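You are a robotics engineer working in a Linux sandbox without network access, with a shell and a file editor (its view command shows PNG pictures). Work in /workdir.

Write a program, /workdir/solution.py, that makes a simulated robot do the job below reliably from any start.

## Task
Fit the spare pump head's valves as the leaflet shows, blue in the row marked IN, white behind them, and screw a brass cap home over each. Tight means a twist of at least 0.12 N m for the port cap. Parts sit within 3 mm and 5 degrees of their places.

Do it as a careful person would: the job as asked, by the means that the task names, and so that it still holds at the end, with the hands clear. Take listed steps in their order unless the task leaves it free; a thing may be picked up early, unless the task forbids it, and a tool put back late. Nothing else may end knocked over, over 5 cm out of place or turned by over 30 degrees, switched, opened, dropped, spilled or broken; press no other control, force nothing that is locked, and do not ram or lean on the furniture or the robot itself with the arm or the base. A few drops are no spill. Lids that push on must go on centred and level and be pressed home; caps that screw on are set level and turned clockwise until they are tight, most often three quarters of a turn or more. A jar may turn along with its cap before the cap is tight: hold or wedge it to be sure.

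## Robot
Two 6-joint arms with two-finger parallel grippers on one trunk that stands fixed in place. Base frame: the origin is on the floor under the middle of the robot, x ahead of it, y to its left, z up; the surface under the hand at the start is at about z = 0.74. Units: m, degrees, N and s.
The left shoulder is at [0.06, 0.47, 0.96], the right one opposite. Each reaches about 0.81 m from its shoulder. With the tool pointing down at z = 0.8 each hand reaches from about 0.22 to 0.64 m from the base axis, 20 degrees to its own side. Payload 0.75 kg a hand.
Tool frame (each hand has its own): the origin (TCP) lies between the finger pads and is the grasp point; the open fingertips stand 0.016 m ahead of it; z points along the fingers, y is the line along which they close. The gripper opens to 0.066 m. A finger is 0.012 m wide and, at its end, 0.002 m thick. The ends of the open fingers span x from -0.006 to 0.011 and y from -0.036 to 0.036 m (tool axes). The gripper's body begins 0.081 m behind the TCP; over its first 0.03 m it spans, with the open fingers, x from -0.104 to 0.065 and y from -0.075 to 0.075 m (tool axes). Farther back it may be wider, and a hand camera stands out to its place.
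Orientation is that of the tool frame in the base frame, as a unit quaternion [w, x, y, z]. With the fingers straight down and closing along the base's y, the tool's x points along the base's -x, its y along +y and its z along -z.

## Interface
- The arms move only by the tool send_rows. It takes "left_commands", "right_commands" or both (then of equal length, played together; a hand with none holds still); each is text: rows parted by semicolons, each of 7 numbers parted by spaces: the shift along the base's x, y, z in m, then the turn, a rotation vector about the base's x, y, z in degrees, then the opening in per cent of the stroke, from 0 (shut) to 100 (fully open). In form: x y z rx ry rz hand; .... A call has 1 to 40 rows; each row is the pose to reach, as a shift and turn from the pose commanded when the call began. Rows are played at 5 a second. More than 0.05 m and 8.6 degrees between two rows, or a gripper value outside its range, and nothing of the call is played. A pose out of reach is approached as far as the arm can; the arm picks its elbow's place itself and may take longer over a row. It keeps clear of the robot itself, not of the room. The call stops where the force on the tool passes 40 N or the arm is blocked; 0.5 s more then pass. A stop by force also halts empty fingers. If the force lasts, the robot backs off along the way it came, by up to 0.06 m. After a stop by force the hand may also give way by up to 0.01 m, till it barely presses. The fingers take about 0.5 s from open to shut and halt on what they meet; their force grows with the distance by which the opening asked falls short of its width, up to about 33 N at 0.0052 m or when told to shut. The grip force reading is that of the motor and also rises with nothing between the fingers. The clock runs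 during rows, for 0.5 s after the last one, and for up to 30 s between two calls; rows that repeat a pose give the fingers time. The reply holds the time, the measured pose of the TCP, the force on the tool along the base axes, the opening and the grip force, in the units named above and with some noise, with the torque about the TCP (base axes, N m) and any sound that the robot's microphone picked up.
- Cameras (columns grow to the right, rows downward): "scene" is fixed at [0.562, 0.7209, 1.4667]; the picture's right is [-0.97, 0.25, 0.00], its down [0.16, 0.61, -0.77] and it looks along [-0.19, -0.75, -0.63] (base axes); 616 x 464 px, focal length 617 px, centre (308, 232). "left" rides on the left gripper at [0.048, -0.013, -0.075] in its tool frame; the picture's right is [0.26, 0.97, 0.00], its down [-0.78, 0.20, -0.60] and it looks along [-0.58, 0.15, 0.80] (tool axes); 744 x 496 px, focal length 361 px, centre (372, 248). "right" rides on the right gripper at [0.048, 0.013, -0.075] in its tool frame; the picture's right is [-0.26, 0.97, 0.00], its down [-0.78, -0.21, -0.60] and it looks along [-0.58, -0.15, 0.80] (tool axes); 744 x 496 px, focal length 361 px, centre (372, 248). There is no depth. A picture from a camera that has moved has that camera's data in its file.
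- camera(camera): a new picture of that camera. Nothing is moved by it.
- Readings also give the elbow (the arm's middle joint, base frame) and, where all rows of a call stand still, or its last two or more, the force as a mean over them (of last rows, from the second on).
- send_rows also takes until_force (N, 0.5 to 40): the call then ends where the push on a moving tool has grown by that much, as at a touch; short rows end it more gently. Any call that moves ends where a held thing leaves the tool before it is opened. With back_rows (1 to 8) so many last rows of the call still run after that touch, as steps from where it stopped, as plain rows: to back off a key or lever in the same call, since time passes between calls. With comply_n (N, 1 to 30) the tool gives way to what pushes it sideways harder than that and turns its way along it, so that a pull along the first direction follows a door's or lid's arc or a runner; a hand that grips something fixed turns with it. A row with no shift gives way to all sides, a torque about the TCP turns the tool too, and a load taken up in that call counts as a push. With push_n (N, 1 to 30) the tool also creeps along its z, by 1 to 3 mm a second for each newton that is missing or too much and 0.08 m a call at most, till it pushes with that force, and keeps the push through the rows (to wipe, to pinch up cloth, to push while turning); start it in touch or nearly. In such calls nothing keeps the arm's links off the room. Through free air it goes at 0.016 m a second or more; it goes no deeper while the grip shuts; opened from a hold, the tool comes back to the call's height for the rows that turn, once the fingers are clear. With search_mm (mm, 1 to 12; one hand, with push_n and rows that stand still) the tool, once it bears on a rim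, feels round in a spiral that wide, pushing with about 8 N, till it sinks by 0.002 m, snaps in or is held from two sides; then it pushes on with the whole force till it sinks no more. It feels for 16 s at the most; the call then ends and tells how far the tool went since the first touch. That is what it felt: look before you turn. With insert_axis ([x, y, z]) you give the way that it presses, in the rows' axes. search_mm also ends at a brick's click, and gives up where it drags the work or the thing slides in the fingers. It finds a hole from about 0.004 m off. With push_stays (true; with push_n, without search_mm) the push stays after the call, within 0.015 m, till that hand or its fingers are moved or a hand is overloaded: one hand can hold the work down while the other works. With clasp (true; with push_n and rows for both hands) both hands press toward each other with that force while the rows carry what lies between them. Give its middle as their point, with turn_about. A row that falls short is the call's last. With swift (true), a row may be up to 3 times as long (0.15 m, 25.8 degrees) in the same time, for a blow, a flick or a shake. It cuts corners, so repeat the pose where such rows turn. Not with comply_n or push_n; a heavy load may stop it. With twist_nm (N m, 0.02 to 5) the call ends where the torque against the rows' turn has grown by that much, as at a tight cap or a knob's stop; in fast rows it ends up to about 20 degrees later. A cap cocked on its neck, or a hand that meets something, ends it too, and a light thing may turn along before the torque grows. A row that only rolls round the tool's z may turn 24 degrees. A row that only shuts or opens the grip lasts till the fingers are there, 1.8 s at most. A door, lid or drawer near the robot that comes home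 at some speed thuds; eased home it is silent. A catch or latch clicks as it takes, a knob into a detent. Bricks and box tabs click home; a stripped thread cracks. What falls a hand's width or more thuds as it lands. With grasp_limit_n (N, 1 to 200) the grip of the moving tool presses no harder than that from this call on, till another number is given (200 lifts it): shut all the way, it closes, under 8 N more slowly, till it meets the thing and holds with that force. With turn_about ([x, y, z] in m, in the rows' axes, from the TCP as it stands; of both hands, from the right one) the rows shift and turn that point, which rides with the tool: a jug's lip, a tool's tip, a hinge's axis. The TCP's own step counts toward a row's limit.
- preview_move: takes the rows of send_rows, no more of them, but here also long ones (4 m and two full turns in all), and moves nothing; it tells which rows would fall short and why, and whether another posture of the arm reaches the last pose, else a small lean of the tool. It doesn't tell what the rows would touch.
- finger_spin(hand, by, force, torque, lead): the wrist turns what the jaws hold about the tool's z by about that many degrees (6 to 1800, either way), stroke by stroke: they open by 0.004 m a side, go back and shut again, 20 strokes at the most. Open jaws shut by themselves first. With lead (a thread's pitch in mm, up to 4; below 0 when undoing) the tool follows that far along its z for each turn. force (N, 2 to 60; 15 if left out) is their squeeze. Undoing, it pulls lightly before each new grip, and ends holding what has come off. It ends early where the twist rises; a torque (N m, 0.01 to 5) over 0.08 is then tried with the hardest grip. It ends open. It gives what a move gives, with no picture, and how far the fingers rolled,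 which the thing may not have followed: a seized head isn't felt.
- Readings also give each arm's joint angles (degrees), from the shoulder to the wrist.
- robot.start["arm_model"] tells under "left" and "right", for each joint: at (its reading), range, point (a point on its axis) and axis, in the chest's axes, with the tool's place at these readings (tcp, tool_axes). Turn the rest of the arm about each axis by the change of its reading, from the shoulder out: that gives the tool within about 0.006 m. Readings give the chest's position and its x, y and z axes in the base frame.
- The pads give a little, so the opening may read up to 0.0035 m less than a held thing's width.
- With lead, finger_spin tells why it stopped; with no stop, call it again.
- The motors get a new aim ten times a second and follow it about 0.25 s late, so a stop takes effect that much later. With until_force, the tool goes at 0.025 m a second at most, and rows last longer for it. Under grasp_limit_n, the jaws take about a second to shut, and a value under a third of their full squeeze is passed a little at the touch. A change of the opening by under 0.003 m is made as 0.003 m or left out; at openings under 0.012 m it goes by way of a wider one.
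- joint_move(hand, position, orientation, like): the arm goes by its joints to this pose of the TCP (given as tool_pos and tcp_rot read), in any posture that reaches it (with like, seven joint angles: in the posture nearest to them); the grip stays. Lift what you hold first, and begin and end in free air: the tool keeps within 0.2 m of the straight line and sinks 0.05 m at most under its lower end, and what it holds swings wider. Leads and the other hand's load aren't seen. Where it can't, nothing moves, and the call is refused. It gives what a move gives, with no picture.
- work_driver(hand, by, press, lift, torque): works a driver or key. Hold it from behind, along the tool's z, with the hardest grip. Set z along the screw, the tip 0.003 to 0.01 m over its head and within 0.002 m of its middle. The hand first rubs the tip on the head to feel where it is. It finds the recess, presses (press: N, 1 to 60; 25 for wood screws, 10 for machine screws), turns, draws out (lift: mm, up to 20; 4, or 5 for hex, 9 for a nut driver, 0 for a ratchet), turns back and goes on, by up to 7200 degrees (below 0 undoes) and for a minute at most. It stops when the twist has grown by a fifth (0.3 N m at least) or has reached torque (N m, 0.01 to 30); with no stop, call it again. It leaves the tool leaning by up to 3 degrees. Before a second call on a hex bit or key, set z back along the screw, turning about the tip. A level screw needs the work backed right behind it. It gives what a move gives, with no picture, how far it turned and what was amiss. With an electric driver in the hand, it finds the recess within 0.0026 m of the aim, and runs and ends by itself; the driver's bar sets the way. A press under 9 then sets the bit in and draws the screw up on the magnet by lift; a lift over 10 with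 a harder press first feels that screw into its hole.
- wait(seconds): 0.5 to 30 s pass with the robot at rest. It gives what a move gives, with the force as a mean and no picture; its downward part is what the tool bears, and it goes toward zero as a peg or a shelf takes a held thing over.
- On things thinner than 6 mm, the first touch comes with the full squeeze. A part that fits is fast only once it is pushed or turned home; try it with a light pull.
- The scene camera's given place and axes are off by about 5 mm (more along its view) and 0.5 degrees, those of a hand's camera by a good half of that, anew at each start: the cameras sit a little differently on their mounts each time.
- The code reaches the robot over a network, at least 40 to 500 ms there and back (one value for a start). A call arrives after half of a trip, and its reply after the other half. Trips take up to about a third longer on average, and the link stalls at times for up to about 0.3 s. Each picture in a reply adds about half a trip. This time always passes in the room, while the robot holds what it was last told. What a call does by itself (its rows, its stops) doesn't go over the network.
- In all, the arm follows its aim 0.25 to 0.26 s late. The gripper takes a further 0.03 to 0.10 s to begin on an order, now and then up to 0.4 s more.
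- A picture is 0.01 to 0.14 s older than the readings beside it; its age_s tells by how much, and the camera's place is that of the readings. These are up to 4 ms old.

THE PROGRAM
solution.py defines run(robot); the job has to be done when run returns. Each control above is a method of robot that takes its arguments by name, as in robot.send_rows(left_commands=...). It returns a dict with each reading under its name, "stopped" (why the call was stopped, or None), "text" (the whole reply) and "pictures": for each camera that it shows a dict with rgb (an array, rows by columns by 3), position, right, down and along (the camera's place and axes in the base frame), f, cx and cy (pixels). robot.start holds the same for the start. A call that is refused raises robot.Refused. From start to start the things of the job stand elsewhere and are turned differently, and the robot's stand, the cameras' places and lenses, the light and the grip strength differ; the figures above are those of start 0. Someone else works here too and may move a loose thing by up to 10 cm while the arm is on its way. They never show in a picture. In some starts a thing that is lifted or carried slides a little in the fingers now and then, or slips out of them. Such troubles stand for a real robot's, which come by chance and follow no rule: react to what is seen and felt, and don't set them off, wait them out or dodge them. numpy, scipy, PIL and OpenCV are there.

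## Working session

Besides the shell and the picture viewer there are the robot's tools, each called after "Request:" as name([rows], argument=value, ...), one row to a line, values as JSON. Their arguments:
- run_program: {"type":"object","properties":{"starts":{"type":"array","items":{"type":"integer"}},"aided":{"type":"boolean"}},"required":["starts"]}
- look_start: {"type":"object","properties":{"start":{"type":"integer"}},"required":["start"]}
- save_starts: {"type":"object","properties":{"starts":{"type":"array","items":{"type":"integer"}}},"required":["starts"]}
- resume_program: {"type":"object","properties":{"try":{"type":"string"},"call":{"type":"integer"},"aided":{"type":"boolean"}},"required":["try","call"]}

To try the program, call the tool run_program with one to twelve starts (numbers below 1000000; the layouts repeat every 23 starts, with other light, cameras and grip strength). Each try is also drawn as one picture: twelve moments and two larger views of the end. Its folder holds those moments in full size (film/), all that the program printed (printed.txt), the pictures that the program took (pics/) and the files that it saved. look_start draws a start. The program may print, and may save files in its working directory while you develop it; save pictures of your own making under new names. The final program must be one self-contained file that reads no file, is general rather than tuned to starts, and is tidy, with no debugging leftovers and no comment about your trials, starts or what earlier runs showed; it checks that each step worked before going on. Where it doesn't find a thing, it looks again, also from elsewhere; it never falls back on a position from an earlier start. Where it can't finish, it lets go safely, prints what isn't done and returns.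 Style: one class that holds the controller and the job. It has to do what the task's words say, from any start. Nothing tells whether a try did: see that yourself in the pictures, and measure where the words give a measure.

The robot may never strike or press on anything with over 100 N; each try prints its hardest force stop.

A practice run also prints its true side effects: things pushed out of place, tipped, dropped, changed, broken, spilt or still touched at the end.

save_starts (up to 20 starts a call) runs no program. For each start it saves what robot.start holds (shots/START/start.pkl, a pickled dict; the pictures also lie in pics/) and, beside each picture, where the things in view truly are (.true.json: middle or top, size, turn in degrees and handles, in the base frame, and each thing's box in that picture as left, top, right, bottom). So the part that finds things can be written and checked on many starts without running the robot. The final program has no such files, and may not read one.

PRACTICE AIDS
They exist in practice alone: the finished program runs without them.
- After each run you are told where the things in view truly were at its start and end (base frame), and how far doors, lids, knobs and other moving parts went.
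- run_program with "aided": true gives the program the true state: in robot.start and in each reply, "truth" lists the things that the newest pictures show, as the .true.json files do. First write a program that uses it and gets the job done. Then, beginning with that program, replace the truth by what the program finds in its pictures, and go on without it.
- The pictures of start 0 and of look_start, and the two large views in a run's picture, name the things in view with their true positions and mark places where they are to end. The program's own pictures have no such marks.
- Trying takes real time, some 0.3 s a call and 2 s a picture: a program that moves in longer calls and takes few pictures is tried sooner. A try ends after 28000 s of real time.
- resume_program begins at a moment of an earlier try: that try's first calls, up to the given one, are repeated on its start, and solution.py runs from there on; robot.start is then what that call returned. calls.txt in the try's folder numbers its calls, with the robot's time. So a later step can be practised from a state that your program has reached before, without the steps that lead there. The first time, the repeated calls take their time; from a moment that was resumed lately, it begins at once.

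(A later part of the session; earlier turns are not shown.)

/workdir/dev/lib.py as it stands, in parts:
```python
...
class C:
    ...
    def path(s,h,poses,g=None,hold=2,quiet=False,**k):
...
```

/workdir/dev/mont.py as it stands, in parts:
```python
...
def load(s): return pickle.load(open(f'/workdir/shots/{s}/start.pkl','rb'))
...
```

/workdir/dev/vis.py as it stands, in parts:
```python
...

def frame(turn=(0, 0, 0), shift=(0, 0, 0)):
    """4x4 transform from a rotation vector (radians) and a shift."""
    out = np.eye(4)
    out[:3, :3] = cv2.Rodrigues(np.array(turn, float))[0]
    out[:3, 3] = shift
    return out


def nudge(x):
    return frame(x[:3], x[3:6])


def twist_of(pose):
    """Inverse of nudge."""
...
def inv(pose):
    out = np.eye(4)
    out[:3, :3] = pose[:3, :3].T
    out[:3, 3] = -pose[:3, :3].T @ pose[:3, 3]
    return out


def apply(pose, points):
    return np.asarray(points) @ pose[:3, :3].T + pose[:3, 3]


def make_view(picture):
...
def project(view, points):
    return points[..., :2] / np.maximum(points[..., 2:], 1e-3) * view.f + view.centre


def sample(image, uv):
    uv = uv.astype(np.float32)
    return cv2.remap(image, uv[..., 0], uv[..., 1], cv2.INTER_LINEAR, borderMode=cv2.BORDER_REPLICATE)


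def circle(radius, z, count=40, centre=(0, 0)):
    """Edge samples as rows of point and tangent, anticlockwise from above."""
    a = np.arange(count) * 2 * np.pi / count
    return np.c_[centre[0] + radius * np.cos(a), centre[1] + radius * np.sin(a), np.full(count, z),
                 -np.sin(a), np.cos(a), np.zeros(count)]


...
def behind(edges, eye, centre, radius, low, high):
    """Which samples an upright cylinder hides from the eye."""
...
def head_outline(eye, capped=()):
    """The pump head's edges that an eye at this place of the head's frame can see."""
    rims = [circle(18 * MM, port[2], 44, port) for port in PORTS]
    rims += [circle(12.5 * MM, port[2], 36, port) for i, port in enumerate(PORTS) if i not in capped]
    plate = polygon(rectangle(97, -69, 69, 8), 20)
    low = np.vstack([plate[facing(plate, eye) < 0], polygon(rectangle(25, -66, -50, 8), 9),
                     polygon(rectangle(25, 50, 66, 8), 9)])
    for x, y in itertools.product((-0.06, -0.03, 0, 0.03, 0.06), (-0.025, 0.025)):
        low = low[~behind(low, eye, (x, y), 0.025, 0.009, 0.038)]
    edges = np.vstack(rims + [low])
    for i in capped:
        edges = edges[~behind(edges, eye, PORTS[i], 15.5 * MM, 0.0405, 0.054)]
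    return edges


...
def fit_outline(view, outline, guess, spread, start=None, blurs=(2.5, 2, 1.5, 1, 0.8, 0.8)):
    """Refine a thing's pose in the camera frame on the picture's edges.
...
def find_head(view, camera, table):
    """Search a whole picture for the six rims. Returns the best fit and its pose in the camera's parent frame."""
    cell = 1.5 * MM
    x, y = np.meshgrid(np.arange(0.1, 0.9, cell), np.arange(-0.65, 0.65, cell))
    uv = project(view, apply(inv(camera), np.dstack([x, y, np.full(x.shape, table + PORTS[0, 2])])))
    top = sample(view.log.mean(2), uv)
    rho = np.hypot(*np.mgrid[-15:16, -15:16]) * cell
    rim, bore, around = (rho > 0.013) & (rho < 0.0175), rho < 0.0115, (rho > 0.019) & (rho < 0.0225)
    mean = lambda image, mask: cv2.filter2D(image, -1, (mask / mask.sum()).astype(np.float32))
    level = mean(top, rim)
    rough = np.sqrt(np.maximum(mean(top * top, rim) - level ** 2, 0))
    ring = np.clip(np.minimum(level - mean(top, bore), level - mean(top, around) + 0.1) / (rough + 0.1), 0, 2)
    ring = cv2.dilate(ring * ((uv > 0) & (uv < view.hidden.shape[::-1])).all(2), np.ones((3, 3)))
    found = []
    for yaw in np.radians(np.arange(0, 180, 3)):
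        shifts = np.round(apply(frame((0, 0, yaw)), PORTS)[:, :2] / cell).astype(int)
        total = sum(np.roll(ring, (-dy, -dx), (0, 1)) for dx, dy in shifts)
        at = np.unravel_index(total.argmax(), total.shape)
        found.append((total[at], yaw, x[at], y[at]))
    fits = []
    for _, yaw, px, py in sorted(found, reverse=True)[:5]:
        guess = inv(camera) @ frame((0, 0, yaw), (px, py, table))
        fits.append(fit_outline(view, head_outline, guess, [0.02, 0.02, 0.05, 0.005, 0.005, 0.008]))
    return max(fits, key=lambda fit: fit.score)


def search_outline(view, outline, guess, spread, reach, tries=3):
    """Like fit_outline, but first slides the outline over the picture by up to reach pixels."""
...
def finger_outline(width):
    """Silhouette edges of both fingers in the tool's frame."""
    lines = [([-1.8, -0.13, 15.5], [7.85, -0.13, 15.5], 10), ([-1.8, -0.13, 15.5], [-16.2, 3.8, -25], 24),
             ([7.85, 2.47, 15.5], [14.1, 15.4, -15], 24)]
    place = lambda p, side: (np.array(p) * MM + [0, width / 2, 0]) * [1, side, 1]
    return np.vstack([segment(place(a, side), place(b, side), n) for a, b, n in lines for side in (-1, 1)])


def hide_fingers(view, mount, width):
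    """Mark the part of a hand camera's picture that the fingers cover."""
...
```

View /workdir/view/a.png

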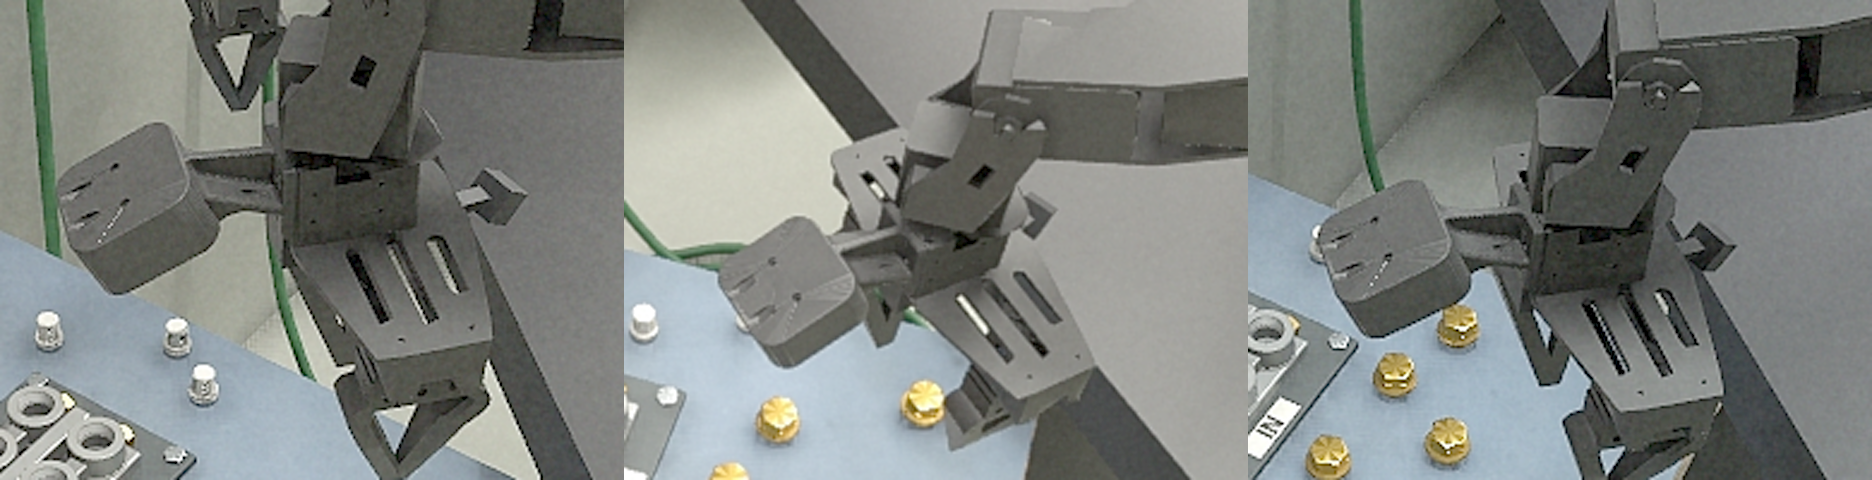

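```bash
cd /workdir
python3 - <<'E'
src=open('/workdir/dev/vis.py').read()
head='''"""Fits the spare pump head's six valves and screws a brass cap home over each.

Places are kept in the pump head's frame: the origin on the bench under its middle, x along the rows of ports and y
away from the robot. A stance is the place of the fingertips, the heading that the tool leans towards, and its tilt.
The arms are soft and their readings are off, so each arm's model is corrected whenever its camera sees the head.
"""
import itertools
from collections import namedtuple
from types import SimpleNamespace

import cv2
import numpy as np
from scipy import ndimage, optimize

MM, RAD = 0.001, np.pi / 180
UP = np.array([0.0, 0, 1])

BENCH_HEIGHT = 0.74
RIM = 40 * MM
PORTS = np.array([[x, y, 0] for y in (-25, 25) for x in (-48, 0, 48)]) * MM
'''
body=src[src.index('\n\ndef frame'):]
body=body.replace('''    rims = [circle(18 * MM, port[2], 44, port) for port in PORTS]
    rims += [circle(12.5 * MM, port[2], 36, port) for i, port in enumerate(PORTS) if i not in capped]''','''    rims = [circle(18 * MM, RIM, 44, port) for port in PORTS]
    rims += [circle(12.5 * MM, RIM, 36, port) for i, port in enumerate(PORTS) if i not in capped]''')
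body=body.replace('table + PORTS[0, 2]','table + RIM')
open('/workdir/dev/p1_vision.py','w').write(head+body)
E
cat >> /workdir/dev/p1_vision.py <<'E'


def in_port(outline, base):
    """The outline of a part whose base lies at this height in a port, less what the port's wall hides."""
    def visible(eye):
        edges = outline(eye)
        share = (RIM - base - edges[:, 2]) / (eye[2] - edges[:, 2])
        at_rim = edges[:, :2] + (eye[:2] - edges[:, :2]) * share[:, None]
        return edges[(share < 0) | (np.hypot(*at_rim.T) < 12 * MM)]
    return visible


def colours_at(view, points):
    """Logarithmic colours at a grid of points in the head's frame, and which of them the picture shows."""
    local = apply(inv(view.pose), points)
    uv = project(view, local)
    shown = (local[..., 2] > 0.02) & ((uv > 1) & (uv < np.array(view.hidden.shape[::-1]) - 2)).all(-1)
    return sample(view.log, uv), shown & (sample(view.hidden, uv) == 0)


def level_grid(xs, ys, z):
    x, y = np.meshgrid(xs, ys)
    return np.dstack([x, y, np.full(x.shape, z)])


def label_vote(view):
    """Positive where the labels say that the row nearer to the robot is IN, which is the shorter word."""
    vote = 0
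    for side in (-1, 1):
        points = level_grid(np.arange(-22, 22.1, 0.5) * MM, side * np.arange(54.5, 61.6, 0.5) * MM, 8 * MM)
        colour, shown = colours_at(view, points)
        eye, flat = view.pose[:3, 3], points.reshape(-1, 3)
        if not shown.all() or any(behind(flat, eye, port, 22 * MM, 0.009, RIM).any() for port in PORTS):
            continue
        grey, across = colour.mean((0, 2)), np.abs(points[0, :, 0]) / MM
        paper = np.median(grey[across > 18])
        middle, outer = paper - grey[across < 8].mean(), paper - grey[(across > 10.5) & (across < 14)].mean()
        if middle > 0.1:
            vote += side * np.clip(outer / middle - 0.45, -0.5, 0.5)
    return vote


def leaflet_foot(view):
    """The clearest straight edge from bench to paper behind the head, as strength, normal and distance."""
    best = (0, None, None)
    distances = np.arange(0.1, 0.3, 2 * MM)
    for turn in np.radians(np.arange(-24, 25)):
        points = apply(frame((0, 0, turn)), level_grid(np.arange(-0.2, 0.2, 4 * MM), distances, 0))
        colour, shown = colours_at(view, points)
        red = colour[..., 0]
        step = (np.clip(red[3:] - red[:-3], -0.4, 0.4) * (shown[3:] & shown[:-3])).mean(1)
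        if step.max() > best[0]:
            best = (step.max(), np.array([-np.sin(turn), np.cos(turn), 0]), distances[step.argmax()])
    return best
E
cat > /workdir/dev/p2_job.py <<'E'


Kind = namedtuple("Kind", "name outline radius height hold width opening seat")
BLUE = Kind("blue valve", valve_outline, *np.array([10, 26, 20, 13.5, 30, 20]) * MM)
WHITE = BLUE._replace(name="white valve")
CAP = Kind("cap", cap_outline, *np.array([15, 22, 15, 21, 37, 33]) * MM)
CAP_RESTS, PITCH, STROKE_ANGLE = 37.8 * MM, 1.5 * MM, 60
TURNING_GRIP = 20

JOINTS = [0, 1, 3, 4, 5, 6]
WIDE = 0.066
TIP, WRIST = np.array([3, 0, 15.5]) * MM, np.array([0, 0, -0.2])
GAZE = np.array([-0.037, 0, 0.244])
MOUNT = np.array([[0.2561, -0.7757, -0.5767, 0.0482], [0.9667, 0.2055, 0.1528, -0.01274],
                  [0, -0.5966, 0.8026, -0.0746], [0, 0, 0, 1]])
ROBOT_FRONT = 0.166
SAFE = 0.085
TILTS = np.arange(0, 52, 3.0)[:, None]

MODEL_SPREAD = np.r_[np.array([0.7, 1, 1, 2, 2, 3, 1.5, 2, 6, 6, 0.2, 0.2, 0.2]) * RAD, [1 * MM] * 3,
                     0.012, 0.012, 0.003, 1 * RAD, [0.1 * RAD] * 3, [0.4 * MM] * 3]
AIM_SPREAD = np.array([0.7 * RAD] * 3 + [8 * MM] * 3)
LEAD_SPREAD = np.array([0.05, 0.15, 0.1, 0.05, 0.08, 0.05, 0.03, 0.3, 0.2, 0.05, 0.1, 0.03]) * RAD
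REST_SPREAD = np.array([0.15 * RAD] * 3 + [0.8 * MM] * 3)


class Setback(Exception):
    """A step did not work out."""


def wrap(angle, period=360):
    return (angle + period / 2) % period - period / 2


def yaw_of(pose):
    return np.degrees(np.arctan2(pose[1, 0], pose[0, 0]))


def lean_of(pose):
    return np.degrees(np.arccos(np.clip(pose[2, 2], -1, 1)))


def standing(point, yaw=0):
    return frame((0, 0, yaw * RAD), point)


def tool_axes(heading, tilt):
    """The tool's x, y and z as rows, leaning towards a heading with the jaws level. Arrays broadcast."""
    h, t = np.broadcast_arrays(np.radians(heading), np.radians(tilt))
    y = np.stack([-np.sin(h), np.cos(h), 0 * h], -1)
    z = np.stack([np.sin(t) * np.cos(h), np.sin(t) * np.sin(h), -np.cos(t)], -1)
    return np.stack([np.cross(y, z), y, z], -2)


def tool_pose(point, heading, tilt):
    pose = np.eye(4)
    pose[:3, :3] = tool_axes(heading, tilt).T
    pose[:3, 3] = point - pose[:3, :3] @ TIP
    return pose


def stance_of(pose):
    heading = np.arctan2(-pose[0, 1], pose[1, 1])
    tilt = np.arctan2(pose[:2, 2] @ [np.cos(heading), np.sin(heading)], -pose[2, 2])
    return apply(pose, TIP), heading / RAD, tilt / RAD


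def backed_off(point, heading, tilt):
    """The place at travelling height from which the tool comes to a point along its own axis."""
    along = tool_axes(heading, tilt)[..., 2, :]
    return point + along * (SAFE - point[2]) / along[..., 2:]


def line(a, b, pace=0.03, swing=7.6):
    """Poses in even steps from a, which is left out, to b."""
    turn, shift = twist_of(inv(a) @ b)[:3], b[:3, 3] - a[:3, 3]
    count = int(max(np.linalg.norm(shift) / pace, np.linalg.norm(turn) / (swing * RAD))) + 1
    return [frame(shift=shift * share) @ a @ frame(turn * share) for share in np.arange(1, count + 1) / count]


def hand_points(opening):
    """Points on the outside of the fingers, the camera and the gripper's body, in the tool's frame."""
    finger = np.array([[-1.8, 0, 15.5], [7.9, 0, 15.5], [-1.8, 2.5, 15.5], [7.9, 2.5, 15.5], [-7, 9, 0], [11, 9, 0],
                       [-13, 15, -15], [14, 15, -15], [-19, 22, -32], [18, 22, -32], [-29, 25, -58], [31, 25, -58]])
    body = np.array([[62, 8, -64], [62, 24, -64], [70, 24, -81], [32, 78, -76], [-32, 78, -76], [30, 75, -125],
                     [-30, 75, -125], [-104, 25, -76], [-108, 25, -111]])
    half = np.vstack([finger * MM + [0, opening / 2, 0], body * MM])
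    return np.vstack([half, half * [1, -1, 1]])


def excess(value, easy, limit):
    """Nothing up to an easy value, then a cost that grows steeply and is 1 at the limit."""
    return np.maximum((value - easy) / (limit - easy), 0) ** 4


def blobs(view):
    """Places on the bench whose colour is that of a valve or a cap, as kinds and points."""
    points = level_grid(np.arange(-0.42, 0.36, 1.5 * MM), np.arange(-0.4, 0.26, 1.5 * MM), 16 * MM)
    colour, shown = colours_at(view, points)
    bluish = shown & (colour[..., 2] - colour[..., 0] > 0.12)
    if bluish.sum() < 500:
        return []
    red, green, blue = np.moveaxis(colour - np.median(colour[bluish], 0), -1, 0)
    masks = {BLUE: red - blue < -0.3, WHITE: (red - blue > 0.15) & (green - blue < 0.4) & (green > 0.15),
             CAP: (green - blue > 0.5) & (red - blue > 0.8)}
    found = []
    for kind, mask in masks.items():
        mask = (mask & shown).astype(np.float32)
        size = kind.radius / (1.5 * MM)
        blob = cv2.GaussianBlur(mask, (0, 0), 0.6 * size) - 1.5 * cv2.GaussianBlur(mask, (0, 0), 1.8 * size)
        peaks = (blob == ndimage.maximum_filter(blob, int(3 * size))) & (blob > 0.15)
        found += [(kind, point * [1, 1, 0]) for point in points[peaks]]
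    return found


class PumpHeadJob:
    """The controller of both arms and the job that it does."""

    def __init__(self, robot):
        self.robot = robot
        self.reply = robot.start
        self.head = standing(BENCH_HEIGHT * UP)
        self.head_found = False
        self.leaflet = (0, None, None)
        self.vote = 0
        self.parts = []
        self.filled = {}
        self.tight = set()
        self.arms = [self.make_arm("left", 1), self.make_arm("right", -1)]
        self.busy = None

    # ---- The arms' model

    def make_arm(self, name, side):
        start = self.robot.start
        model = start["arm_model"][name]
        chest, tool = np.eye(4), np.eye(4)
        chest[:3] = np.vstack([start["chest axes"], start["chest position"]]).T
        tool[:3] = np.vstack([model["tool_axes"], model["tcp"]]).T
        axes = np.array(model["axis"])[JOINTS] @ chest[:3, :3].T
        points = apply(chest, np.array(model["point"])[JOINTS])
        mount = np.diag([1, side, 1, 1]) @ MOUNT @ np.diag([side, 1, 1, 1])
        arm = SimpleNamespace(
            name=name, side=side, zero=np.radians(model["at"])[JOINTS], points=points,
            axes=axes / np.linalg.norm(axes, axis=1, keepdims=True), tool=nudge(twist_of(chest @ tool)),
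            links=np.linalg.norm(np.diff(points[[1, 2, 4]], axis=0), axis=1), mount=nudge(twist_of(mount)),
            errors=np.zeros(26), doubt=np.diag(MODEL_SPREAD ** 2), sighted=False,
            leads=np.zeros(12), lead_doubt=np.diag(np.r_[AIM_SPREAD, LEAD_SPREAD] ** 2), opening=WIDE, held=None)
        self.read(arm)
        arm.aim = arm.reading
        return arm

    @staticmethod
    def chain(arm, q):
        """The tool's pose in the base frame at these joint angles, with the joints' axes and a point on each."""
        pose, axes, points = np.eye(4), [], []
        for axis, point, angle in zip(arm.axes, arm.points, q - arm.zero):
            axes.append(pose[:3, :3] @ axis)
            points.append(pose[:3, :3] @ point + pose[:3, 3])
            joint = frame(axis * angle)
            joint[:3, 3] = point - joint[:3, :3] @ point
            pose = pose @ joint
        return pose @ arm.tool, np.array(axes), np.array(points)

    def levers(self, arm, q):
        """The lever of the hand's weight about each joint."""
        pose, axes, points = self.chain(arm, q)
        arms = apply(pose, [0, 0, -0.1]) - points
        return arms[:, 0] * axes[:, 1] - arms[:, 1] * axes[:, 0]

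    def jacobian(self, arm, q):
        """The tool's turn and shift in its own axes for each joint."""
        pose, axes, points = self.chain(arm, q)
        return np.hstack([axes @ pose[:3, :3], np.cross(axes, pose[:3, 3] - points) @ pose[:3, :3]]).T

    def true_pose(self, arm, q=None, errors=None):
        """Where the tool truly is when the motors read q.

        The errors are: six joint offsets, four joints' bending under weight, the tool's own offset, the head's
        shift and turn, and a remainder that holds only near the last sighting.
        """
        q = arm.q if q is None else q
        e = arm.errors if errors is None else errors
        bent = q + e[:6] + np.r_[0, e[6:10], 0] * self.levers(arm, q)
        head = self.head @ frame((0, 0, e[19]), e[16:19])
        return inv(head) @ self.chain(arm, bent)[0] @ nudge(e[10:16] + e[20:26])

    def solve(self, arm, pose, q):
        """The motor readings near q that put the tool truly at a pose."""
        for _ in range(30):
            miss = twist_of(inv(self.true_pose(arm, q)) @ pose)
            if np.abs(miss).max() < 2e-5:
                return q
            jacobian = self.jacobian(arm, q + arm.errors[:6])
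            step = np.linalg.solve(jacobian.T @ jacobian + 1e-6 * np.eye(6), jacobian.T @ miss)
            q = q + step / max(1, np.abs(step).max() / 0.3)
        raise Setback("a pose is out of reach")

    def read(self, arm):
        """Take over the last reply's readings; the tool's pose sharpens the rounded joint angles."""
        def reading(key):
            return np.array(self.reply[f"{arm.name}_{key}"], float)

        w, *vector = reading("tcp_rot")
        sine = np.linalg.norm(vector)
        arm.reading = frame(np.array(vector) * 2 * np.arctan2(sine, w) / sine, reading("tool_pos"))
        q = np.radians(reading("joint angles"))[JOINTS]
        weight = 1 / np.array([0.06 * RAD] * 3 + [0.06 * MM] * 3)
        jacobian = self.jacobian(arm, q) * weight[:, None]
        miss = twist_of(inv(self.chain(arm, q)[0]) @ arm.reading) * weight
        arm.q = q + np.linalg.solve(jacobian.T @ jacobian + np.eye(6) / (0.03 * RAD) ** 2, jacobian.T @ miss)
        arm.width = float(reading("grip_width"))

    # ---- Moving

    def lead(self, arm, q, way):
        """How far each joint's aim has to lie beyond it to move it one way (1 or -1) or to hold it (0)."""
        lever = self.levers(arm, q)
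        sag = np.array([0, 2.65, 1.15, 0, 1.0, 0]) * lever
        friction = np.array([0.16, 0.45, 0.25, 0.12, 0.27, 0.2]) + np.array([0, 1.37, 0.35, 0, 0, 0]) * np.abs(lever)
        return (way * friction - sag) * RAD + way * arm.leads[:6] + arm.leads[6:]

    def learn_leads(self, arm, q, way):
        """Correct the believed aim, friction and sag by how far from q a free move has ended."""
        jacobian = self.jacobian(arm, q)
        jacobian[3:] = arm.reading[:3, :3] @ jacobian[3:]
        slope, idle = np.hstack([np.eye(6), jacobian * way, jacobian]), jacobian * (way == 0) * RAD
        arm.lead_doubt[6:, 6:] += np.diag((0.1 * LEAD_SPREAD) ** 2)
        doubt = slope @ arm.lead_doubt @ slope.T + np.diag(REST_SPREAD ** 2) + idle @ idle.T
        miss = jacobian @ (q - arm.q)
        doubt *= max(1, miss @ np.linalg.solve(doubt, miss) / 15)
        gain = arm.lead_doubt @ slope.T @ np.linalg.inv(doubt)
        change = gain @ miss
        arm.aim = frame(shift=-change[3:6]) @ arm.aim @ frame(-change[:3])
        arm.leads += change[6:]
        arm.lead_doubt -= gain @ slope @ arm.lead_doubt

    def send(self, arm, aims, opening, **options):
        """Set the jaws, then play commanded poses. Returns why the robot stopped, or None."""
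        rows = [arm.aim] if opening != arm.opening or not aims else []
        rows += [pose for a, b in zip([arm.aim] + aims, aims) for pose in line(a, b, 0.048, 8.5)]
        arm.opening = opening
        for first in range(0, len(rows), 40):
            batch = rows[first:first + 40]
            numbers = [(*pose[:3, 3] - arm.aim[:3, 3], *twist_of(pose @ inv(arm.aim))[:3] / RAD, 100 * opening / WIDE)
                       for pose in batch]
            text = ";".join(" ".join(f"{number:.5f}" for number in row) for row in numbers)
            self.reply = self.robot.send_rows(**{f"{arm.name}_commands": text}, **options)
            self.read(arm)
            arm.aim = batch[-1]
            stop = self.reply["stopped"] or ("out of reach" if "out of reach" in self.reply["text"] else None)
            if stop:
                arm.aim = self.chain(arm, arm.q + self.lead(arm, arm.q, 0))[0]
                arm.lead_doubt[:6, :6] += np.diag(AIM_SPREAD ** 2)
                return stop
        return None

    def follow(self, arm, poses, opening=None, touching=False, **options):
        """Take the tool through true poses, leading each joint by its friction and sag."""
        q, way, aims = arm.q, np.zeros(6), []
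        for pose in poses:
            goal = self.solve(arm, pose, q)
            q, way = goal, np.sign(goal - q) * (np.abs(goal - q) > 0.02 * RAD)
            aims.append(self.chain(arm, q + self.lead(arm, q, way))[0])
        stop = self.send(arm, aims, arm.opening if opening is None else opening, **options)
        if not touching:
            if stop:
                raise Setback(f"the {arm.name} arm was stopped: {stop}")
            self.learn_leads(arm, q, way)
        return stop

    def move(self, arm, pose, pace=0.03, **options):
        return self.follow(arm, line(self.true_pose(arm), pose, pace), **options)

    def settle(self, arm, pose, across=1.2 * MM, upright=1.5 * MM):
        """Move to a pose, again and again until the fingertips rest close enough to it."""
        for _ in range(6):
            miss = apply(self.true_pose(arm), TIP) - apply(pose, TIP)
            turn = np.linalg.norm(twist_of(inv(self.true_pose(arm)) @ pose)[:3])
            if np.hypot(*miss[:2]) < across and abs(miss[2]) < upright and turn < 1 * RAD:
                return
            self.move(arm, pose, 0.015)

    def grip(self, arm, opening, **options):
        self.send(arm, [], opening, **options)

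    def travel(self, arm, point, heading, tilt, opening=None):
        """Rise clear of everything and cross over to a stance, by way of stances that the arm finds easy."""
        now = self.true_pose(arm)
        ends = []
        for place, turn, lean in (stance_of(now), (point, heading, tilt)):
            bearing = self.bearing(arm, place)
            ends.append(np.r_[place[:2], max(place[2], SAFE), bearing + wrap(turn - bearing), lean])
        span = ends[1] - ends[0]
        count = int(max(np.linalg.norm(span[:3]) / 0.029, np.linalg.norm(span[3:]) / 7)) + 2
        turns, leans = np.arange(-30, 31, 3.0), np.arange(-24, 25, 3.0)[:, None]
        marks = [now, frame(shift=ends[0][:3] - apply(now, TIP)) @ now]
        for *place, turn, lean in np.linspace(*ends, count)[1:-1]:
            cost = self.strain(arm, np.array(place), turn + turns, lean + leans) + (turns ** 2 + leans ** 2) / 20 ** 2
            i, j = np.unravel_index(cost.argmin(), cost.shape)
            marks.append(tool_pose(place, turn + turns[j], lean + leans[i, 0]))
        marks += [tool_pose(ends[1][:3], heading, tilt), tool_pose(point, heading, tilt)]
        steps = [(a, b) for a, b in zip(marks, marks[1:]) if not np.allclose(a, b, atol=1e-4)]
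        self.follow(arm, [pose for a, b in steps for pose in line(a, b)], opening)

    def park(self, arm):
        place = apply(inv(self.head), [0.28, 0.33 * arm.side, BENCH_HEIGHT + 0.3])
        self.travel(arm, place, -25 * arm.side - yaw_of(self.head), 0)

    def use(self, arm):
        """Give the bench to one arm and take the other out of its way."""
        if self.busy not in (None, arm):
            self.park(self.busy)
        self.busy = arm

    # ---- Choosing stances

    def base_of(self, arm):
        """The base frame's pose in the head's frame, as this arm has found it."""
        return inv(self.head @ frame((0, 0, arm.errors[19]), arm.errors[16:19]))

    def bearing(self, arm, point):
        away = apply(self.head, point) - arm.points[1]
        return np.degrees(np.arctan2(away[1], away[0])) - yaw_of(self.head)

    def obstacles(self, point):
        """Everything on the bench but what is at the given point, as upright cylinders: x, y, radius and top."""
        tops = [self.filled[i].seat + self.filled[i].height if i in self.filled else RIM for i in range(6)]
        things = [(*port[:2], 19 * MM, RIM) for port in PORTS] + [(*p[:2], 13 * MM, top) for p, top in zip(PORTS, tops)]
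        things += [(*part.pose[:2, 3], part.kind.radius, part.kind.height) for part in self.parts]
        for x, y in itertools.product((-MM, MM), repeat=2):
            things += [(74 * x, 25 * y, 14 * MM, 32 * MM), (24 * x, 8 * y, 15 * MM, 37 * MM),
                       (85 * x, 57 * y, 8 * MM, 13 * MM)]
        things = np.array(things)
        return things[np.linalg.norm(things[:, :2] - point[:2], axis=1) > 8 * MM]

    def strain(self, arm, point, heading, tilt, opening=None):
        """How hard stances are for an arm; 1 is about the most that will do. With an opening, obstacles count."""
        base, axes = self.base_of(arm), tool_axes(heading, tilt)
        wrist = point + (WRIST - TIP) @ axes
        span = wrist - apply(base, arm.points[1])
        (upper, fore), reach = arm.links, np.linalg.norm(span, axis=-1)
        slope = np.arcsin(span[..., 2] / reach)
        upper_rise = slope + np.arccos(np.clip((upper ** 2 + reach ** 2 - fore ** 2) / (2 * upper * reach), -1, 1))
        fore_rise = slope - np.arccos(np.clip((fore ** 2 + reach ** 2 - upper ** 2) / (2 * fore * reach), -1, 1))
        turn, lean = np.radians(heading) - np.arctan2(span[..., 1], span[..., 0]), np.radians(tilt)
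        ahead, aside, down = np.sin(lean) * np.cos(turn), np.sin(lean) * np.sin(turn), np.cos(lean)
        pitch = np.arccos(np.clip(ahead * np.cos(fore_rise) - down * np.sin(fore_rise), -1, 1))
        roll = np.arctan2(np.abs(aside), ahead * np.sin(fore_rise) + down * np.cos(fore_rise))
        cost = (excess(reach, 0.55, 0.59) + excess(upper_rise / RAD, 20, 10.5) + excess(pitch / RAD, 35, 18)
                + excess(pitch / RAD, 100, 120) + excess(roll / RAD, 50, 100))
        hand = point[..., None, :] + (hand_points(WIDE if opening is None else opening) - TIP) @ axes
        front = np.where(hand[..., 2] > 0.09, apply(inv(base), hand)[..., 0], 1).min(-1)
        front = np.minimum(front, apply(inv(base), wrist + 0.01 * axes[..., 2, :])[..., 0] - 0.042)
        cost += excess(front - ROBOT_FRONT, 0.025, 0.003)
        _, normal, distance = self.leaflet
        if normal is not None:
            gap = np.maximum(distance + 0.33 * hand[..., 2] - hand @ normal, hand[..., 2] - 0.28)
            cost += excess(gap.min(-1), 0.03, 0.008)
        if opening is not None:
            x, y, radius, top = self.obstacles(point).T
            gap = np.maximum(np.hypot(hand[..., :1] - x, hand[..., 1:2] - y) - radius, hand[..., 2:] - top)
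            cost += excess(gap.min((-1, -2)), 12 * MM, 2 * MM) + excess(hand[..., 2].min(-1), 12 * MM, 4 * MM)
        return cost

    def easiest(self, arm, point, cost_of):
        """For each tilt, the least cost at a point and the heading that has it."""
        turns = np.arange(-150, 151, 5.0)
        headings = self.bearing(arm, point) + turns
        cost = cost_of(headings) + 0.1 * (turns / 90) ** 2
        return cost.min(1), headings[cost.argmin(1)]

    def pick_stances(self, arm, part):
        point = part.pose[:3, 3] + part.kind.hold * UP

        def cost_of(headings):
            cost = self.strain(arm, point, headings, TILTS, part.kind.opening)
            cost += 0.5 * self.strain(arm, backed_off(point, headings, TILTS), headings, TILTS)
            return cost + (part.kind is CAP) * (wrap(headings - yaw_of(part.pose), 60) / 15) ** 2
        return self.easiest(arm, point, cost_of)

    def place_stances(self, arm, kind, port):
        """For a cap the heading is the middle of its strokes."""
        point = PORTS[port] + (kind.seat + kind.hold + 4 * MM * (kind is not CAP)) * UP
        turns = (-STROKE_ANGLE / 2, 0, STROKE_ANGLE / 2) if kind is CAP else (0,)
        return self.easiest(arm, point, lambda headings: np.max(
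            [self.strain(arm, point, headings + turn, TILTS, kind.opening) for turn in turns], 0))

    def plan(self, kind, ports):
        """Pair the loose parts of a kind with the ports and return the next transfer."""
        parts = [part for part in self.parts if part.kind is kind]
        costs, plans = np.full((len(ports), len(parts)), np.inf), {}
        for arm in self.arms:
            picks = [self.pick_stances(arm, part) for part in parts]
            places = [self.place_stances(arm, kind, port) for port in ports]
            for (i, place), (j, pick) in itertools.product(enumerate(places), enumerate(picks)):
                cost = place[0] + pick[0] + 0.1 * ((TILTS[:, 0] - 20) / 20) ** 2 + 0.5 * (arm is not self.busy)
                k = cost.argmin()
                if cost[k] < costs[i, j]:
                    costs[i, j] = cost[k]
                    plans[i, j] = SimpleNamespace(arm=arm, part=parts[j], port=ports[i], level=k, tilt=TILTS[k, 0],
                                                  pick=pick[1][k], place=place[1][k], cost=cost[k])
        return [plans[pair] for pair in zip(*optimize.linear_sum_assignment(costs ** 2))]

    # ---- Looking

    def look(self, arm):
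        """A picture from an arm's camera, placed in the head's frame."""
        view = make_view(self.robot.camera(camera=arm.name)["pictures"][arm.name])
        hide_fingers(view, arm.mount, arm.width)
        view.pose = self.true_pose(arm) @ arm.mount
        return view

    def fit_mount(self, arm, view):
        """Find how the hand's camera sits from the fingers' outline."""
        edges, spread = finger_outline(arm.width), [0.15 * RAD] * 3 + [3 * MM] * 3
        fit = search_outline(view, lambda eye: edges, inv(arm.mount), spread, 36, 5)
        fit = fit_outline(view, lambda eye: edges, inv(arm.mount), spread, fit.pose, (3, 2, 1, 1))
        if fit.share > 0.6:
            arm.mount = inv(fit.pose)
        return fit.share > 0.6

    def sight_head(self, arm, view):
        """Measure the head in a hand camera's picture and correct the arm's model and the view's pose by it."""
        def seen(errors):
            return inv(self.true_pose(arm, errors=errors) @ arm.mount)

        def outline(eye):
            return head_outline(eye, [port for port, kind in self.filled.items() if kind is CAP])

        errors, doubt = np.r_[arm.errors[:20], np.zeros(6)], np.diag(MODEL_SPREAD ** 2)
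        doubt[:20, :20] = arm.doubt[:20, :20]
        guess = seen(errors)
        slope = np.array([twist_of(inv(guess) @ seen(errors + e * 1e-5)) for e in np.eye(26)]).T / 1e-5
        spread = 2 * np.sqrt(np.diag(slope @ doubt @ slope.T)) + ([0.2 * RAD] * 3 + [1 * MM] * 3)
        if arm.sighted:
            fit = search_outline(view, outline, guess, spread, 16)
        else:
            rough = find_head(view, self.head @ inv(guess), self.head[2, 3]).pose
            fit = fit_outline(view, outline, rough @ standing(0 * UP, 180 * ((inv(guess) @ rough)[0, 0] < 0)), spread)
        if fit.share < 0.45 or fit.count < 100:
            return False
        noise = np.linalg.inv(fit.info + np.eye(6)) + np.diag([0.03 * RAD] * 3 + [0.1 * MM] * 3) ** 2
        gain = doubt @ slope.T @ np.linalg.inv(slope @ doubt @ slope.T + noise)
        change = np.zeros(26)
        for _ in range(3):
            change = gain @ (twist_of(inv(seen(errors + change)) @ fit.pose) + slope @ change)
        arm.errors, arm.doubt, arm.sighted = errors + change, doubt - gain @ slope @ doubt, True
        view.pose = inv(seen(arm.errors))
        return True

    @staticmethod
    def measure(view, outline, pose, spread, reach, yaws=(0,)):
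        """Fit a part near a pose. spread is in degrees and millimetres. The fit's pose is in the head's frame."""
        spread = np.array(spread) * ([RAD] * 3 + [MM] * 3)
        fit = max((search_outline(view, outline, inv(view.pose) @ pose @ standing(0 * UP, yaw), spread, reach)
                   for yaw in yaws), key=lambda fit: fit.score)
        fit.pose = view.pose @ fit.pose
        fit.found = fit.share > 0.5 and fit.count > 40
        return fit

    def locate_head(self):
        """Find the head roughly with the scene camera, or else with a hand's camera."""
        for arm in [None] + self.arms:
            view = make_view(self.robot.camera(camera="scene")["pictures"]["scene"]) if arm is None else self.look(arm)
            camera = view.pose if arm is None else self.head @ view.pose
            fit = find_head(view, camera, BENCH_HEIGHT)
            if fit.share > 0.45 and fit.count > 200:
                pose = camera @ fit.pose
                self.head = standing([*pose[:2, 3], BENCH_HEIGHT], yaw_of(pose) + 180 * (pose[:2, 1] @ pose[:2, 3] < 0))
                return
        raise Setback("the pump head is not to be seen")

    def scan(self, view):
        """Add the upright parts that a view shows to those known."""
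        _, normal, distance = self.leaflet
        for kind, point in blobs(view):
            if (np.abs(point[:2]) < [0.097, 0.069]).all() or (normal is not None and point @ normal > distance):
                continue
            fit = self.measure(view, kind.outline, standing(point), [0.5, 0.5, 10, 6, 6, 1.5], 8,
                               (0, 20, 40) if kind is CAP else (0,))
            if fit.found:
                place = fit.pose[:3, 3]
                self.parts = [part for part in self.parts if np.linalg.norm(part.pose[:3, 3] - place) > 18 * MM]
                self.parts.append(SimpleNamespace(kind=kind, pose=standing(place, yaw_of(fit.pose))))

    def gaze(self, arm, spot):
        """Look at a spot of the bench from well above."""
        heading = self.bearing(arm, spot)
        points = spot - (GAZE - TIP) @ tool_axes(heading, TILTS[:, 0])
        k = (self.strain(arm, points, heading, TILTS[:, 0]) + 0.2 * (TILTS[:, 0] / 20) ** 2).argmin()
        self.travel(arm, points[k], heading, TILTS[k, 0], WIDE)
        view = self.look(arm)
        self.sight_head(arm, view)
        return view

    def survey(self):
        """Look the bench over for the labels, the leaflet and the loose parts."""
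        arm = min(self.arms, key=lambda arm: np.linalg.norm(arm.points[1] - self.head[:3, 3]))
        self.use(arm)
        self.parts = []
        for along, across in ((0, 0), (-0.11, 0), (-0.21, 0), (0.1, 0), (0.19, 0)):
            view = self.gaze(arm, apply(standing(0 * UP, self.bearing(arm, 0 * UP)), [along, across, 0]))
            self.vote += label_vote(view)
            self.leaflet = max(self.leaflet, leaflet_foot(view), key=lambda foot: foot[0])
            self.scan(view)

    def prepare(self):
        for arm in self.arms:
            self.fit_mount(arm, make_view(self.robot.start["pictures"][arm.name]))
            self.park(arm)
        self.locate_head()
        self.survey()
E
cat > /workdir/dev/build.py <<'E'
import glob
open('/workdir/dev/main.py','w').write(''.join(open(f).read() for f in sorted(glob.glob('/workdir/dev/p[0-9]_*.py'))))
E
cat > /workdir/dev/plan_test.py <<'E'
import sys,pickle,time; sys.path.insert(0,'/workdir/dev')
from main import *; from mont import load; from truth import things
H=pickle.load(open('/workdir/dev/heads.pkl','rb'))
K={'inlet valve':BLUE,'outlet valve':WHITE,'port cap':CAP}
for s in range(23):
    j=PumpHeadJob(SimpleNamespace(start=load(s))); j.head=H[s]; T=things(s)
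    j.parts=[SimpleNamespace(kind=K[t['name']],pose=standing(apply(inv(j.head),t['centre'])*[1,1,0],t['yaw']-yaw_of(j.head))) for t in T if t['name'] in K]
    L=[t for t in T if t['name']=='leaflet' and abs(apply(inv(j.head),t['centre'])[0])<.2]
    j.leaflet=(1,np.array([0,1.,0]),apply(inv(j.head),L[0]['centre'])[1]-.065 if L else .17)
    j.busy=min(j.arms,key=lambda a:np.linalg.norm(a.points[1]-j.head[:3,3])); out=[]; t0=time.time()
    for kind,ports in ((BLUE,[0,1,2]),(WHITE,[3,4,5]),(CAP,[3,4,5,0,1,2])):
        while ports and any(p.kind is kind for p in j.parts):
            p=j.plan(kind,ports)[0]; ports.remove(p.port); j.parts=[q for q in j.parts if q is not p.part]; j.filled[p.port]=kind; j.busy=p.arm
            x=p.part.pose[:3,3]
            out.append('%s%.1f'%(p.arm.name[0],p.cost)+('' if p.cost<1 else '[%s%d (%d,%d) t%d h%d/%d]'%(kind.name[0],p.port,x[0]*1000,x[1]*1000,p.tilt,p.pick-j.bearing(p.arm,x),p.place-j.bearing(p.arm,PORTS[p.port]))))
    print(s,' '.join(out),'%.0fs'%(time.time()-t0))
E
cd /workdir; python3 dev/build.py; python3 dev/plan_test.py
```

```text
0 l0.6 l0.0 l0.0 l0.1 r0.6 r0.0 l0.6 l0.3 l0.3 l0.0 l0.1 l0.1 16s
1 l0.1 l0.1 l0.5 l0.1 l0.3 l0.2 l0.2 l0.4 l0.4 l0.1 l0.1 l0.1 16s
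2 l0.0 l0.0 l0.1 l0.1 l0.3 l0.2 l0.1 l0.3 l0.3 l0.0 l0.1 l0.1 15s
3 l0.0 l0.1 l0.1 l0.1 r0.5 r0.0 l0.6 l0.3 l0.3 l0.0 l0.1 l0.1 16s
4 l0.0 l0.1 l0.0 l0.0 l0.1 l0.0 l0.1 l0.1 l0.1 l0.2 l0.1 l0.1 14s
5 l0.0 l0.0 l0.2 l0.1 r0.6 r0.0 l0.6 l0.3 l0.3 l0.0 l0.1 l0.1 15s
6 l0.7 l0.0 l0.1 l0.1 r0.6 r0.0 l0.6 l0.2 l0.3 l0.0 l0.1 l0.1 14s
7 l0.0 l0.1 l0.0 l0.1 r0.6 r0.0 l0.6 l0.2 l0.3 l0.0 l0.1 l0.1 16s
8 l0.0 l0.0 l0.0 l0.0 l0.1 l0.0 l0.1 l0.1 l0.1 l0.2 l0.1 l0.1 16s
9 l0.0 l0.0 l0.1 l0.0 l0.1 l0.0 l0.1 l0.1 l0.1 l0.1 l0.1 l0.1 15s
10 l0.0 l0.1 l0.7 l0.1 r0.6 r0.0 l0.6 l0.4 l0.4 l0.1 l0.1 l0.1 15s
11 l0.0 l0.1 l0.1 l0.0 l0.1 l0.1 l0.1 l0.1 l0.1 l0.0 l0.1 l0.1 15s
12 l0.1 l0.0 l0.0 l0.1 l0.2 l0.0 l0.1 l0.1 l0.1 l0.1 l0.1 l0.1 15s
13 l0.1 l0.0 l0.7 l0.1 r0.6 r0.0 l0.6 l0.3 l0.3 l0.0 l0.1 l0.1 20s
14 l0.0 l0.0 l0.7 l0.1 r0.6 r0.0 l0.6 l0.3 l0.3 l0.0 l0.1 l0.1 20s
15 l0.1 l0.0 l0.2 l0.1 l0.3 l0.3 l0.1 l0.2 l0.2 l0.1 l0.1 l0.1 18s
16 l0.0 l0.1 l0.0 l0.1 l0.2 l0.0 l0.1 l0.1 l0.1 l0.1 l0.1 l0.1 17s
17 l0.0 l0.0 l1.1[b2 (-200,68) t51 h-20/50] l0.1 r0.6 r0.0 l0.6 l0.2 l0.3 l0.1 l0.1 l0.1 17s
18 r0.0 r0.0 r0.0 r0.1 r0.1 r0.0 r0.0 r0.0 r0.0 r0.1 r0.0 r0.1 16s
19 l0.0 l0.0 r2.8[b2 (-9,108) t48 h-15/-30] l0.6 l0.3 r0.6 l0.6 l0.2 l0.0 l0.1 l0.1 15s
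20 l0.2 l0.0 l0.0 l0.4 l0.3 l0.1 l0.1 l0.2 l0.3 l0.0 l0.1 l0.1 17s
21 l0.9 l0.1 l0.2 l0.1 l0.3 l0.2 l0.2 l0.3 l0.4 l0.1 l0.1 l0.1 20s
22 l0.1 l0.0 l0.0 l0.1 l0.2 l0.0 l0.1 l0.1 l0.1 l0.0 l0.0 l0.1 18s
```

```bash
cd /workdir; python3 - <<'E'
import re
s=open('dev/p2_job.py').read()
s=s.replace('''        return things[np.linalg.norm(things[:, :2] - point[:2], axis=1) > 8 * MM]''','''        distance = np.linalg.norm(things[:, :2] - point[:2], axis=1)
        return things[(distance > 8 * MM) & (distance < max(0.16, np.sort(distance)[3]))]''')
s=s.replace('''            gap = np.maximum(np.hypot(hand[..., :1] - x, hand[..., 1:2] - y) - radius, hand[..., 2:] - top)
            cost += excess(gap.min((-1, -2)), 12 * MM, 2 * MM) + excess(hand[..., 2].min(-1), 12 * MM, 4 * MM)''','''            gaps, low = hand[..., 2].copy(), hand[..., 2] < 0.07
            px, py, pz = hand[low].T[..., None]
            gaps[low] = np.minimum(pz, np.maximum(np.hypot(px - x, py - y) - radius, pz - top)).min(-1)
            cost += excess(gaps.min(-1), 12 * MM, 2 * MM)''')
open('dev/p2_job.py','w').write(s)
t=open('dev/plan_test.py').read()
t=t.replace("p=j.plan(kind,ports)[0];","ps=j.plan(kind,ports); p=ps[0] if kind is CAP else max(ps,key=lambda p:p.cost);").replace("'' if p.cost<1 else","'' if p.tilt<38 and p.cost<.9 and abs(p.pick-j.bearing(p.arm,x))<70 else")
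open('dev/plan_test.py','w').write(t)
E
python3 dev/build.py; python3 dev/plan_test.py
```

```text
0 l0.6[b0 (-148,65) t48 h-20/-45] l0.0 l0.0 r0.6 r0.4[w3 (140,2) t45 h55/-15] r0.0 l0.6 l0.3 l0.3 l0.0 l0.1 l0.1 8s
1 l0.5[b2 (-196,45) t48 h-20/45] l0.1 l0.1 l0.3 l0.2 l0.2 l0.2 l0.4 l0.4[c5 (33,-188) t39 h-60/-10] l0.1 l0.1 l0.1 8s
2 l0.1 l0.0 l0.0 l0.3 l0.2 l0.1 l0.1 l0.3 l0.3 l0.0 l0.1 l0.1 6s
3 l0.1 l0.1 l0.0 r0.5 r0.2[w3 (153,-47) t42 h55/-15] r0.0 l0.6 l0.3 l0.3 l0.0 l0.1 l0.1 8s
4 l0.1 l0.0 l0.0 l0.1 l0.0 l0.0 l0.1 l0.1 l0.1 l0.2 l0.1 l0.1 6s
5 l0.2 l0.0 l0.0 r0.6 r0.3[w3 (143,-52) t42 h50/-15] r0.0 l0.6 l0.3 l0.3[c5 (93,-164) t36 h-80/-10] l0.0 l0.1 l0.1 9s
6 l0.7[b0 (-154,68) t48 h-20/-45] l0.1 l0.0 r0.6 r0.3[w3 (152,-53) t45 h55/-15] r0.0 l0.6 l0.2 l0.3 l0.0 l0.1 l0.1 6s
7 l0.1 l0.0 l0.0 r0.6 r0.4[w3 (147,-84) t45 h55/-10] r0.0 l0.6 l0.2 l0.3 l0.0 l0.1 l0.1 8s
8 l0.0 l0.0 l0.0 l0.1 l0.0 l0.0 l0.1 l0.1 l0.1 l0.2 l0.1 l0.1[c2 (94,-150) t18 h-80/40] 6s
9 l0.1 l0.0 l0.0 l0.1 l0.0 l0.0 l0.1 l0.1 l0.1 l0.1 l0.1 l0.1 8s
10 l0.7[b2 (-214,45) t48 h-20/40] l0.1 l0.0 r0.6 r0.2[w3 (122,-80) t39 h40/-15] r0.0 l0.6 l0.4 l0.4[c5 (118,-186) t39 h-60/-10] l0.1 l0.1 l0.1 6s
11 l0.1 l0.1 l0.0 l0.1 l0.1 l0.0 l0.1 l0.1 l0.1 l0.0 l0.1 l0.1 8s
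12 l0.1 l0.0 l0.0 l0.2 l0.1 l0.0 l0.1 l0.1 l0.1 l0.1 l0.1 l0.1 6s
13 l0.8[b2 (-145,69) t45 h-15/35] l0.1 l0.0 r0.6 r0.3[w3 (157,-56) t45 h60/-15] r0.0 l0.6 l0.3 l0.3 l0.0 l0.1 l0.1 8s
14 l0.8[b2 (-150,70) t45 h-15/35] l0.0 l0.0 r0.6 r0.3[w3 (167,-96) t42 h55/-10] r0.0 l0.6 l0.3 l0.3 l0.0 l0.1 l0.1 7s
15 l0.2[b2 (-186,45) t39 h-15/35] l0.1 l0.0 l0.3 l0.3[w5 (183,55) t39 h-10/-45] l0.1 l0.1 l0.2 l0.2 l0.1 l0.1 l0.1 8s
16 l0.1 l0.0 l0.0 l0.2 l0.1 l0.0 l0.1 l0.1 l0.1 l0.1 l0.1 l0.1 7s
17 l1.3[b2 (-200,68) t51 h-20/50] l0.0 l0.0 r0.6 r0.3[w3 (136,-24) t42 h50/-15] r0.0 l0.6 l0.2 l0.3 l0.1[c0 (133,-224) t24 h-75/-5] l0.1 l0.1 8s
18 r0.0 r0.0 r0.0 r0.1 r0.1 r0.0 r0.0 r0.0 r0.0 r0.1 r0.0 r0.1 6s
19 r2.8[b2 (-9,108) t48 h-15/-30] l0.5 l0.0 r0.6 l0.6 l0.3 l0.1 l0.2 l0.0 l0.1 l0.1 8s
20 l0.2[b0 (-132,49) t42 h-20/-35] l0.0 l0.0 l0.4[w3 (152,74) t45 h-20/30] l0.3 l0.1 l0.1 l0.2 l0.3 l0.0 l0.1 l0.1 7s
21 l0.9[b0 (-189,45) t45 h-15/-35] l0.2[b2 (-148,37) t39 h15/30] l0.1 l0.3 l0.2[w5 (126,55) t39 h15/-25] l0.1 l0.2 l0.3 l0.4[c5 (17,-163) t39 h54/-15] l0.1[c0 (62,-236) t21 h85/-10] l0.1 l0.1 8s
22 l0.1 l0.0 l0.0 l0.2 l0.1 l0.0 l0.1 l0.1 l0.1 l0.0 l0.0 l0.1 7s
```

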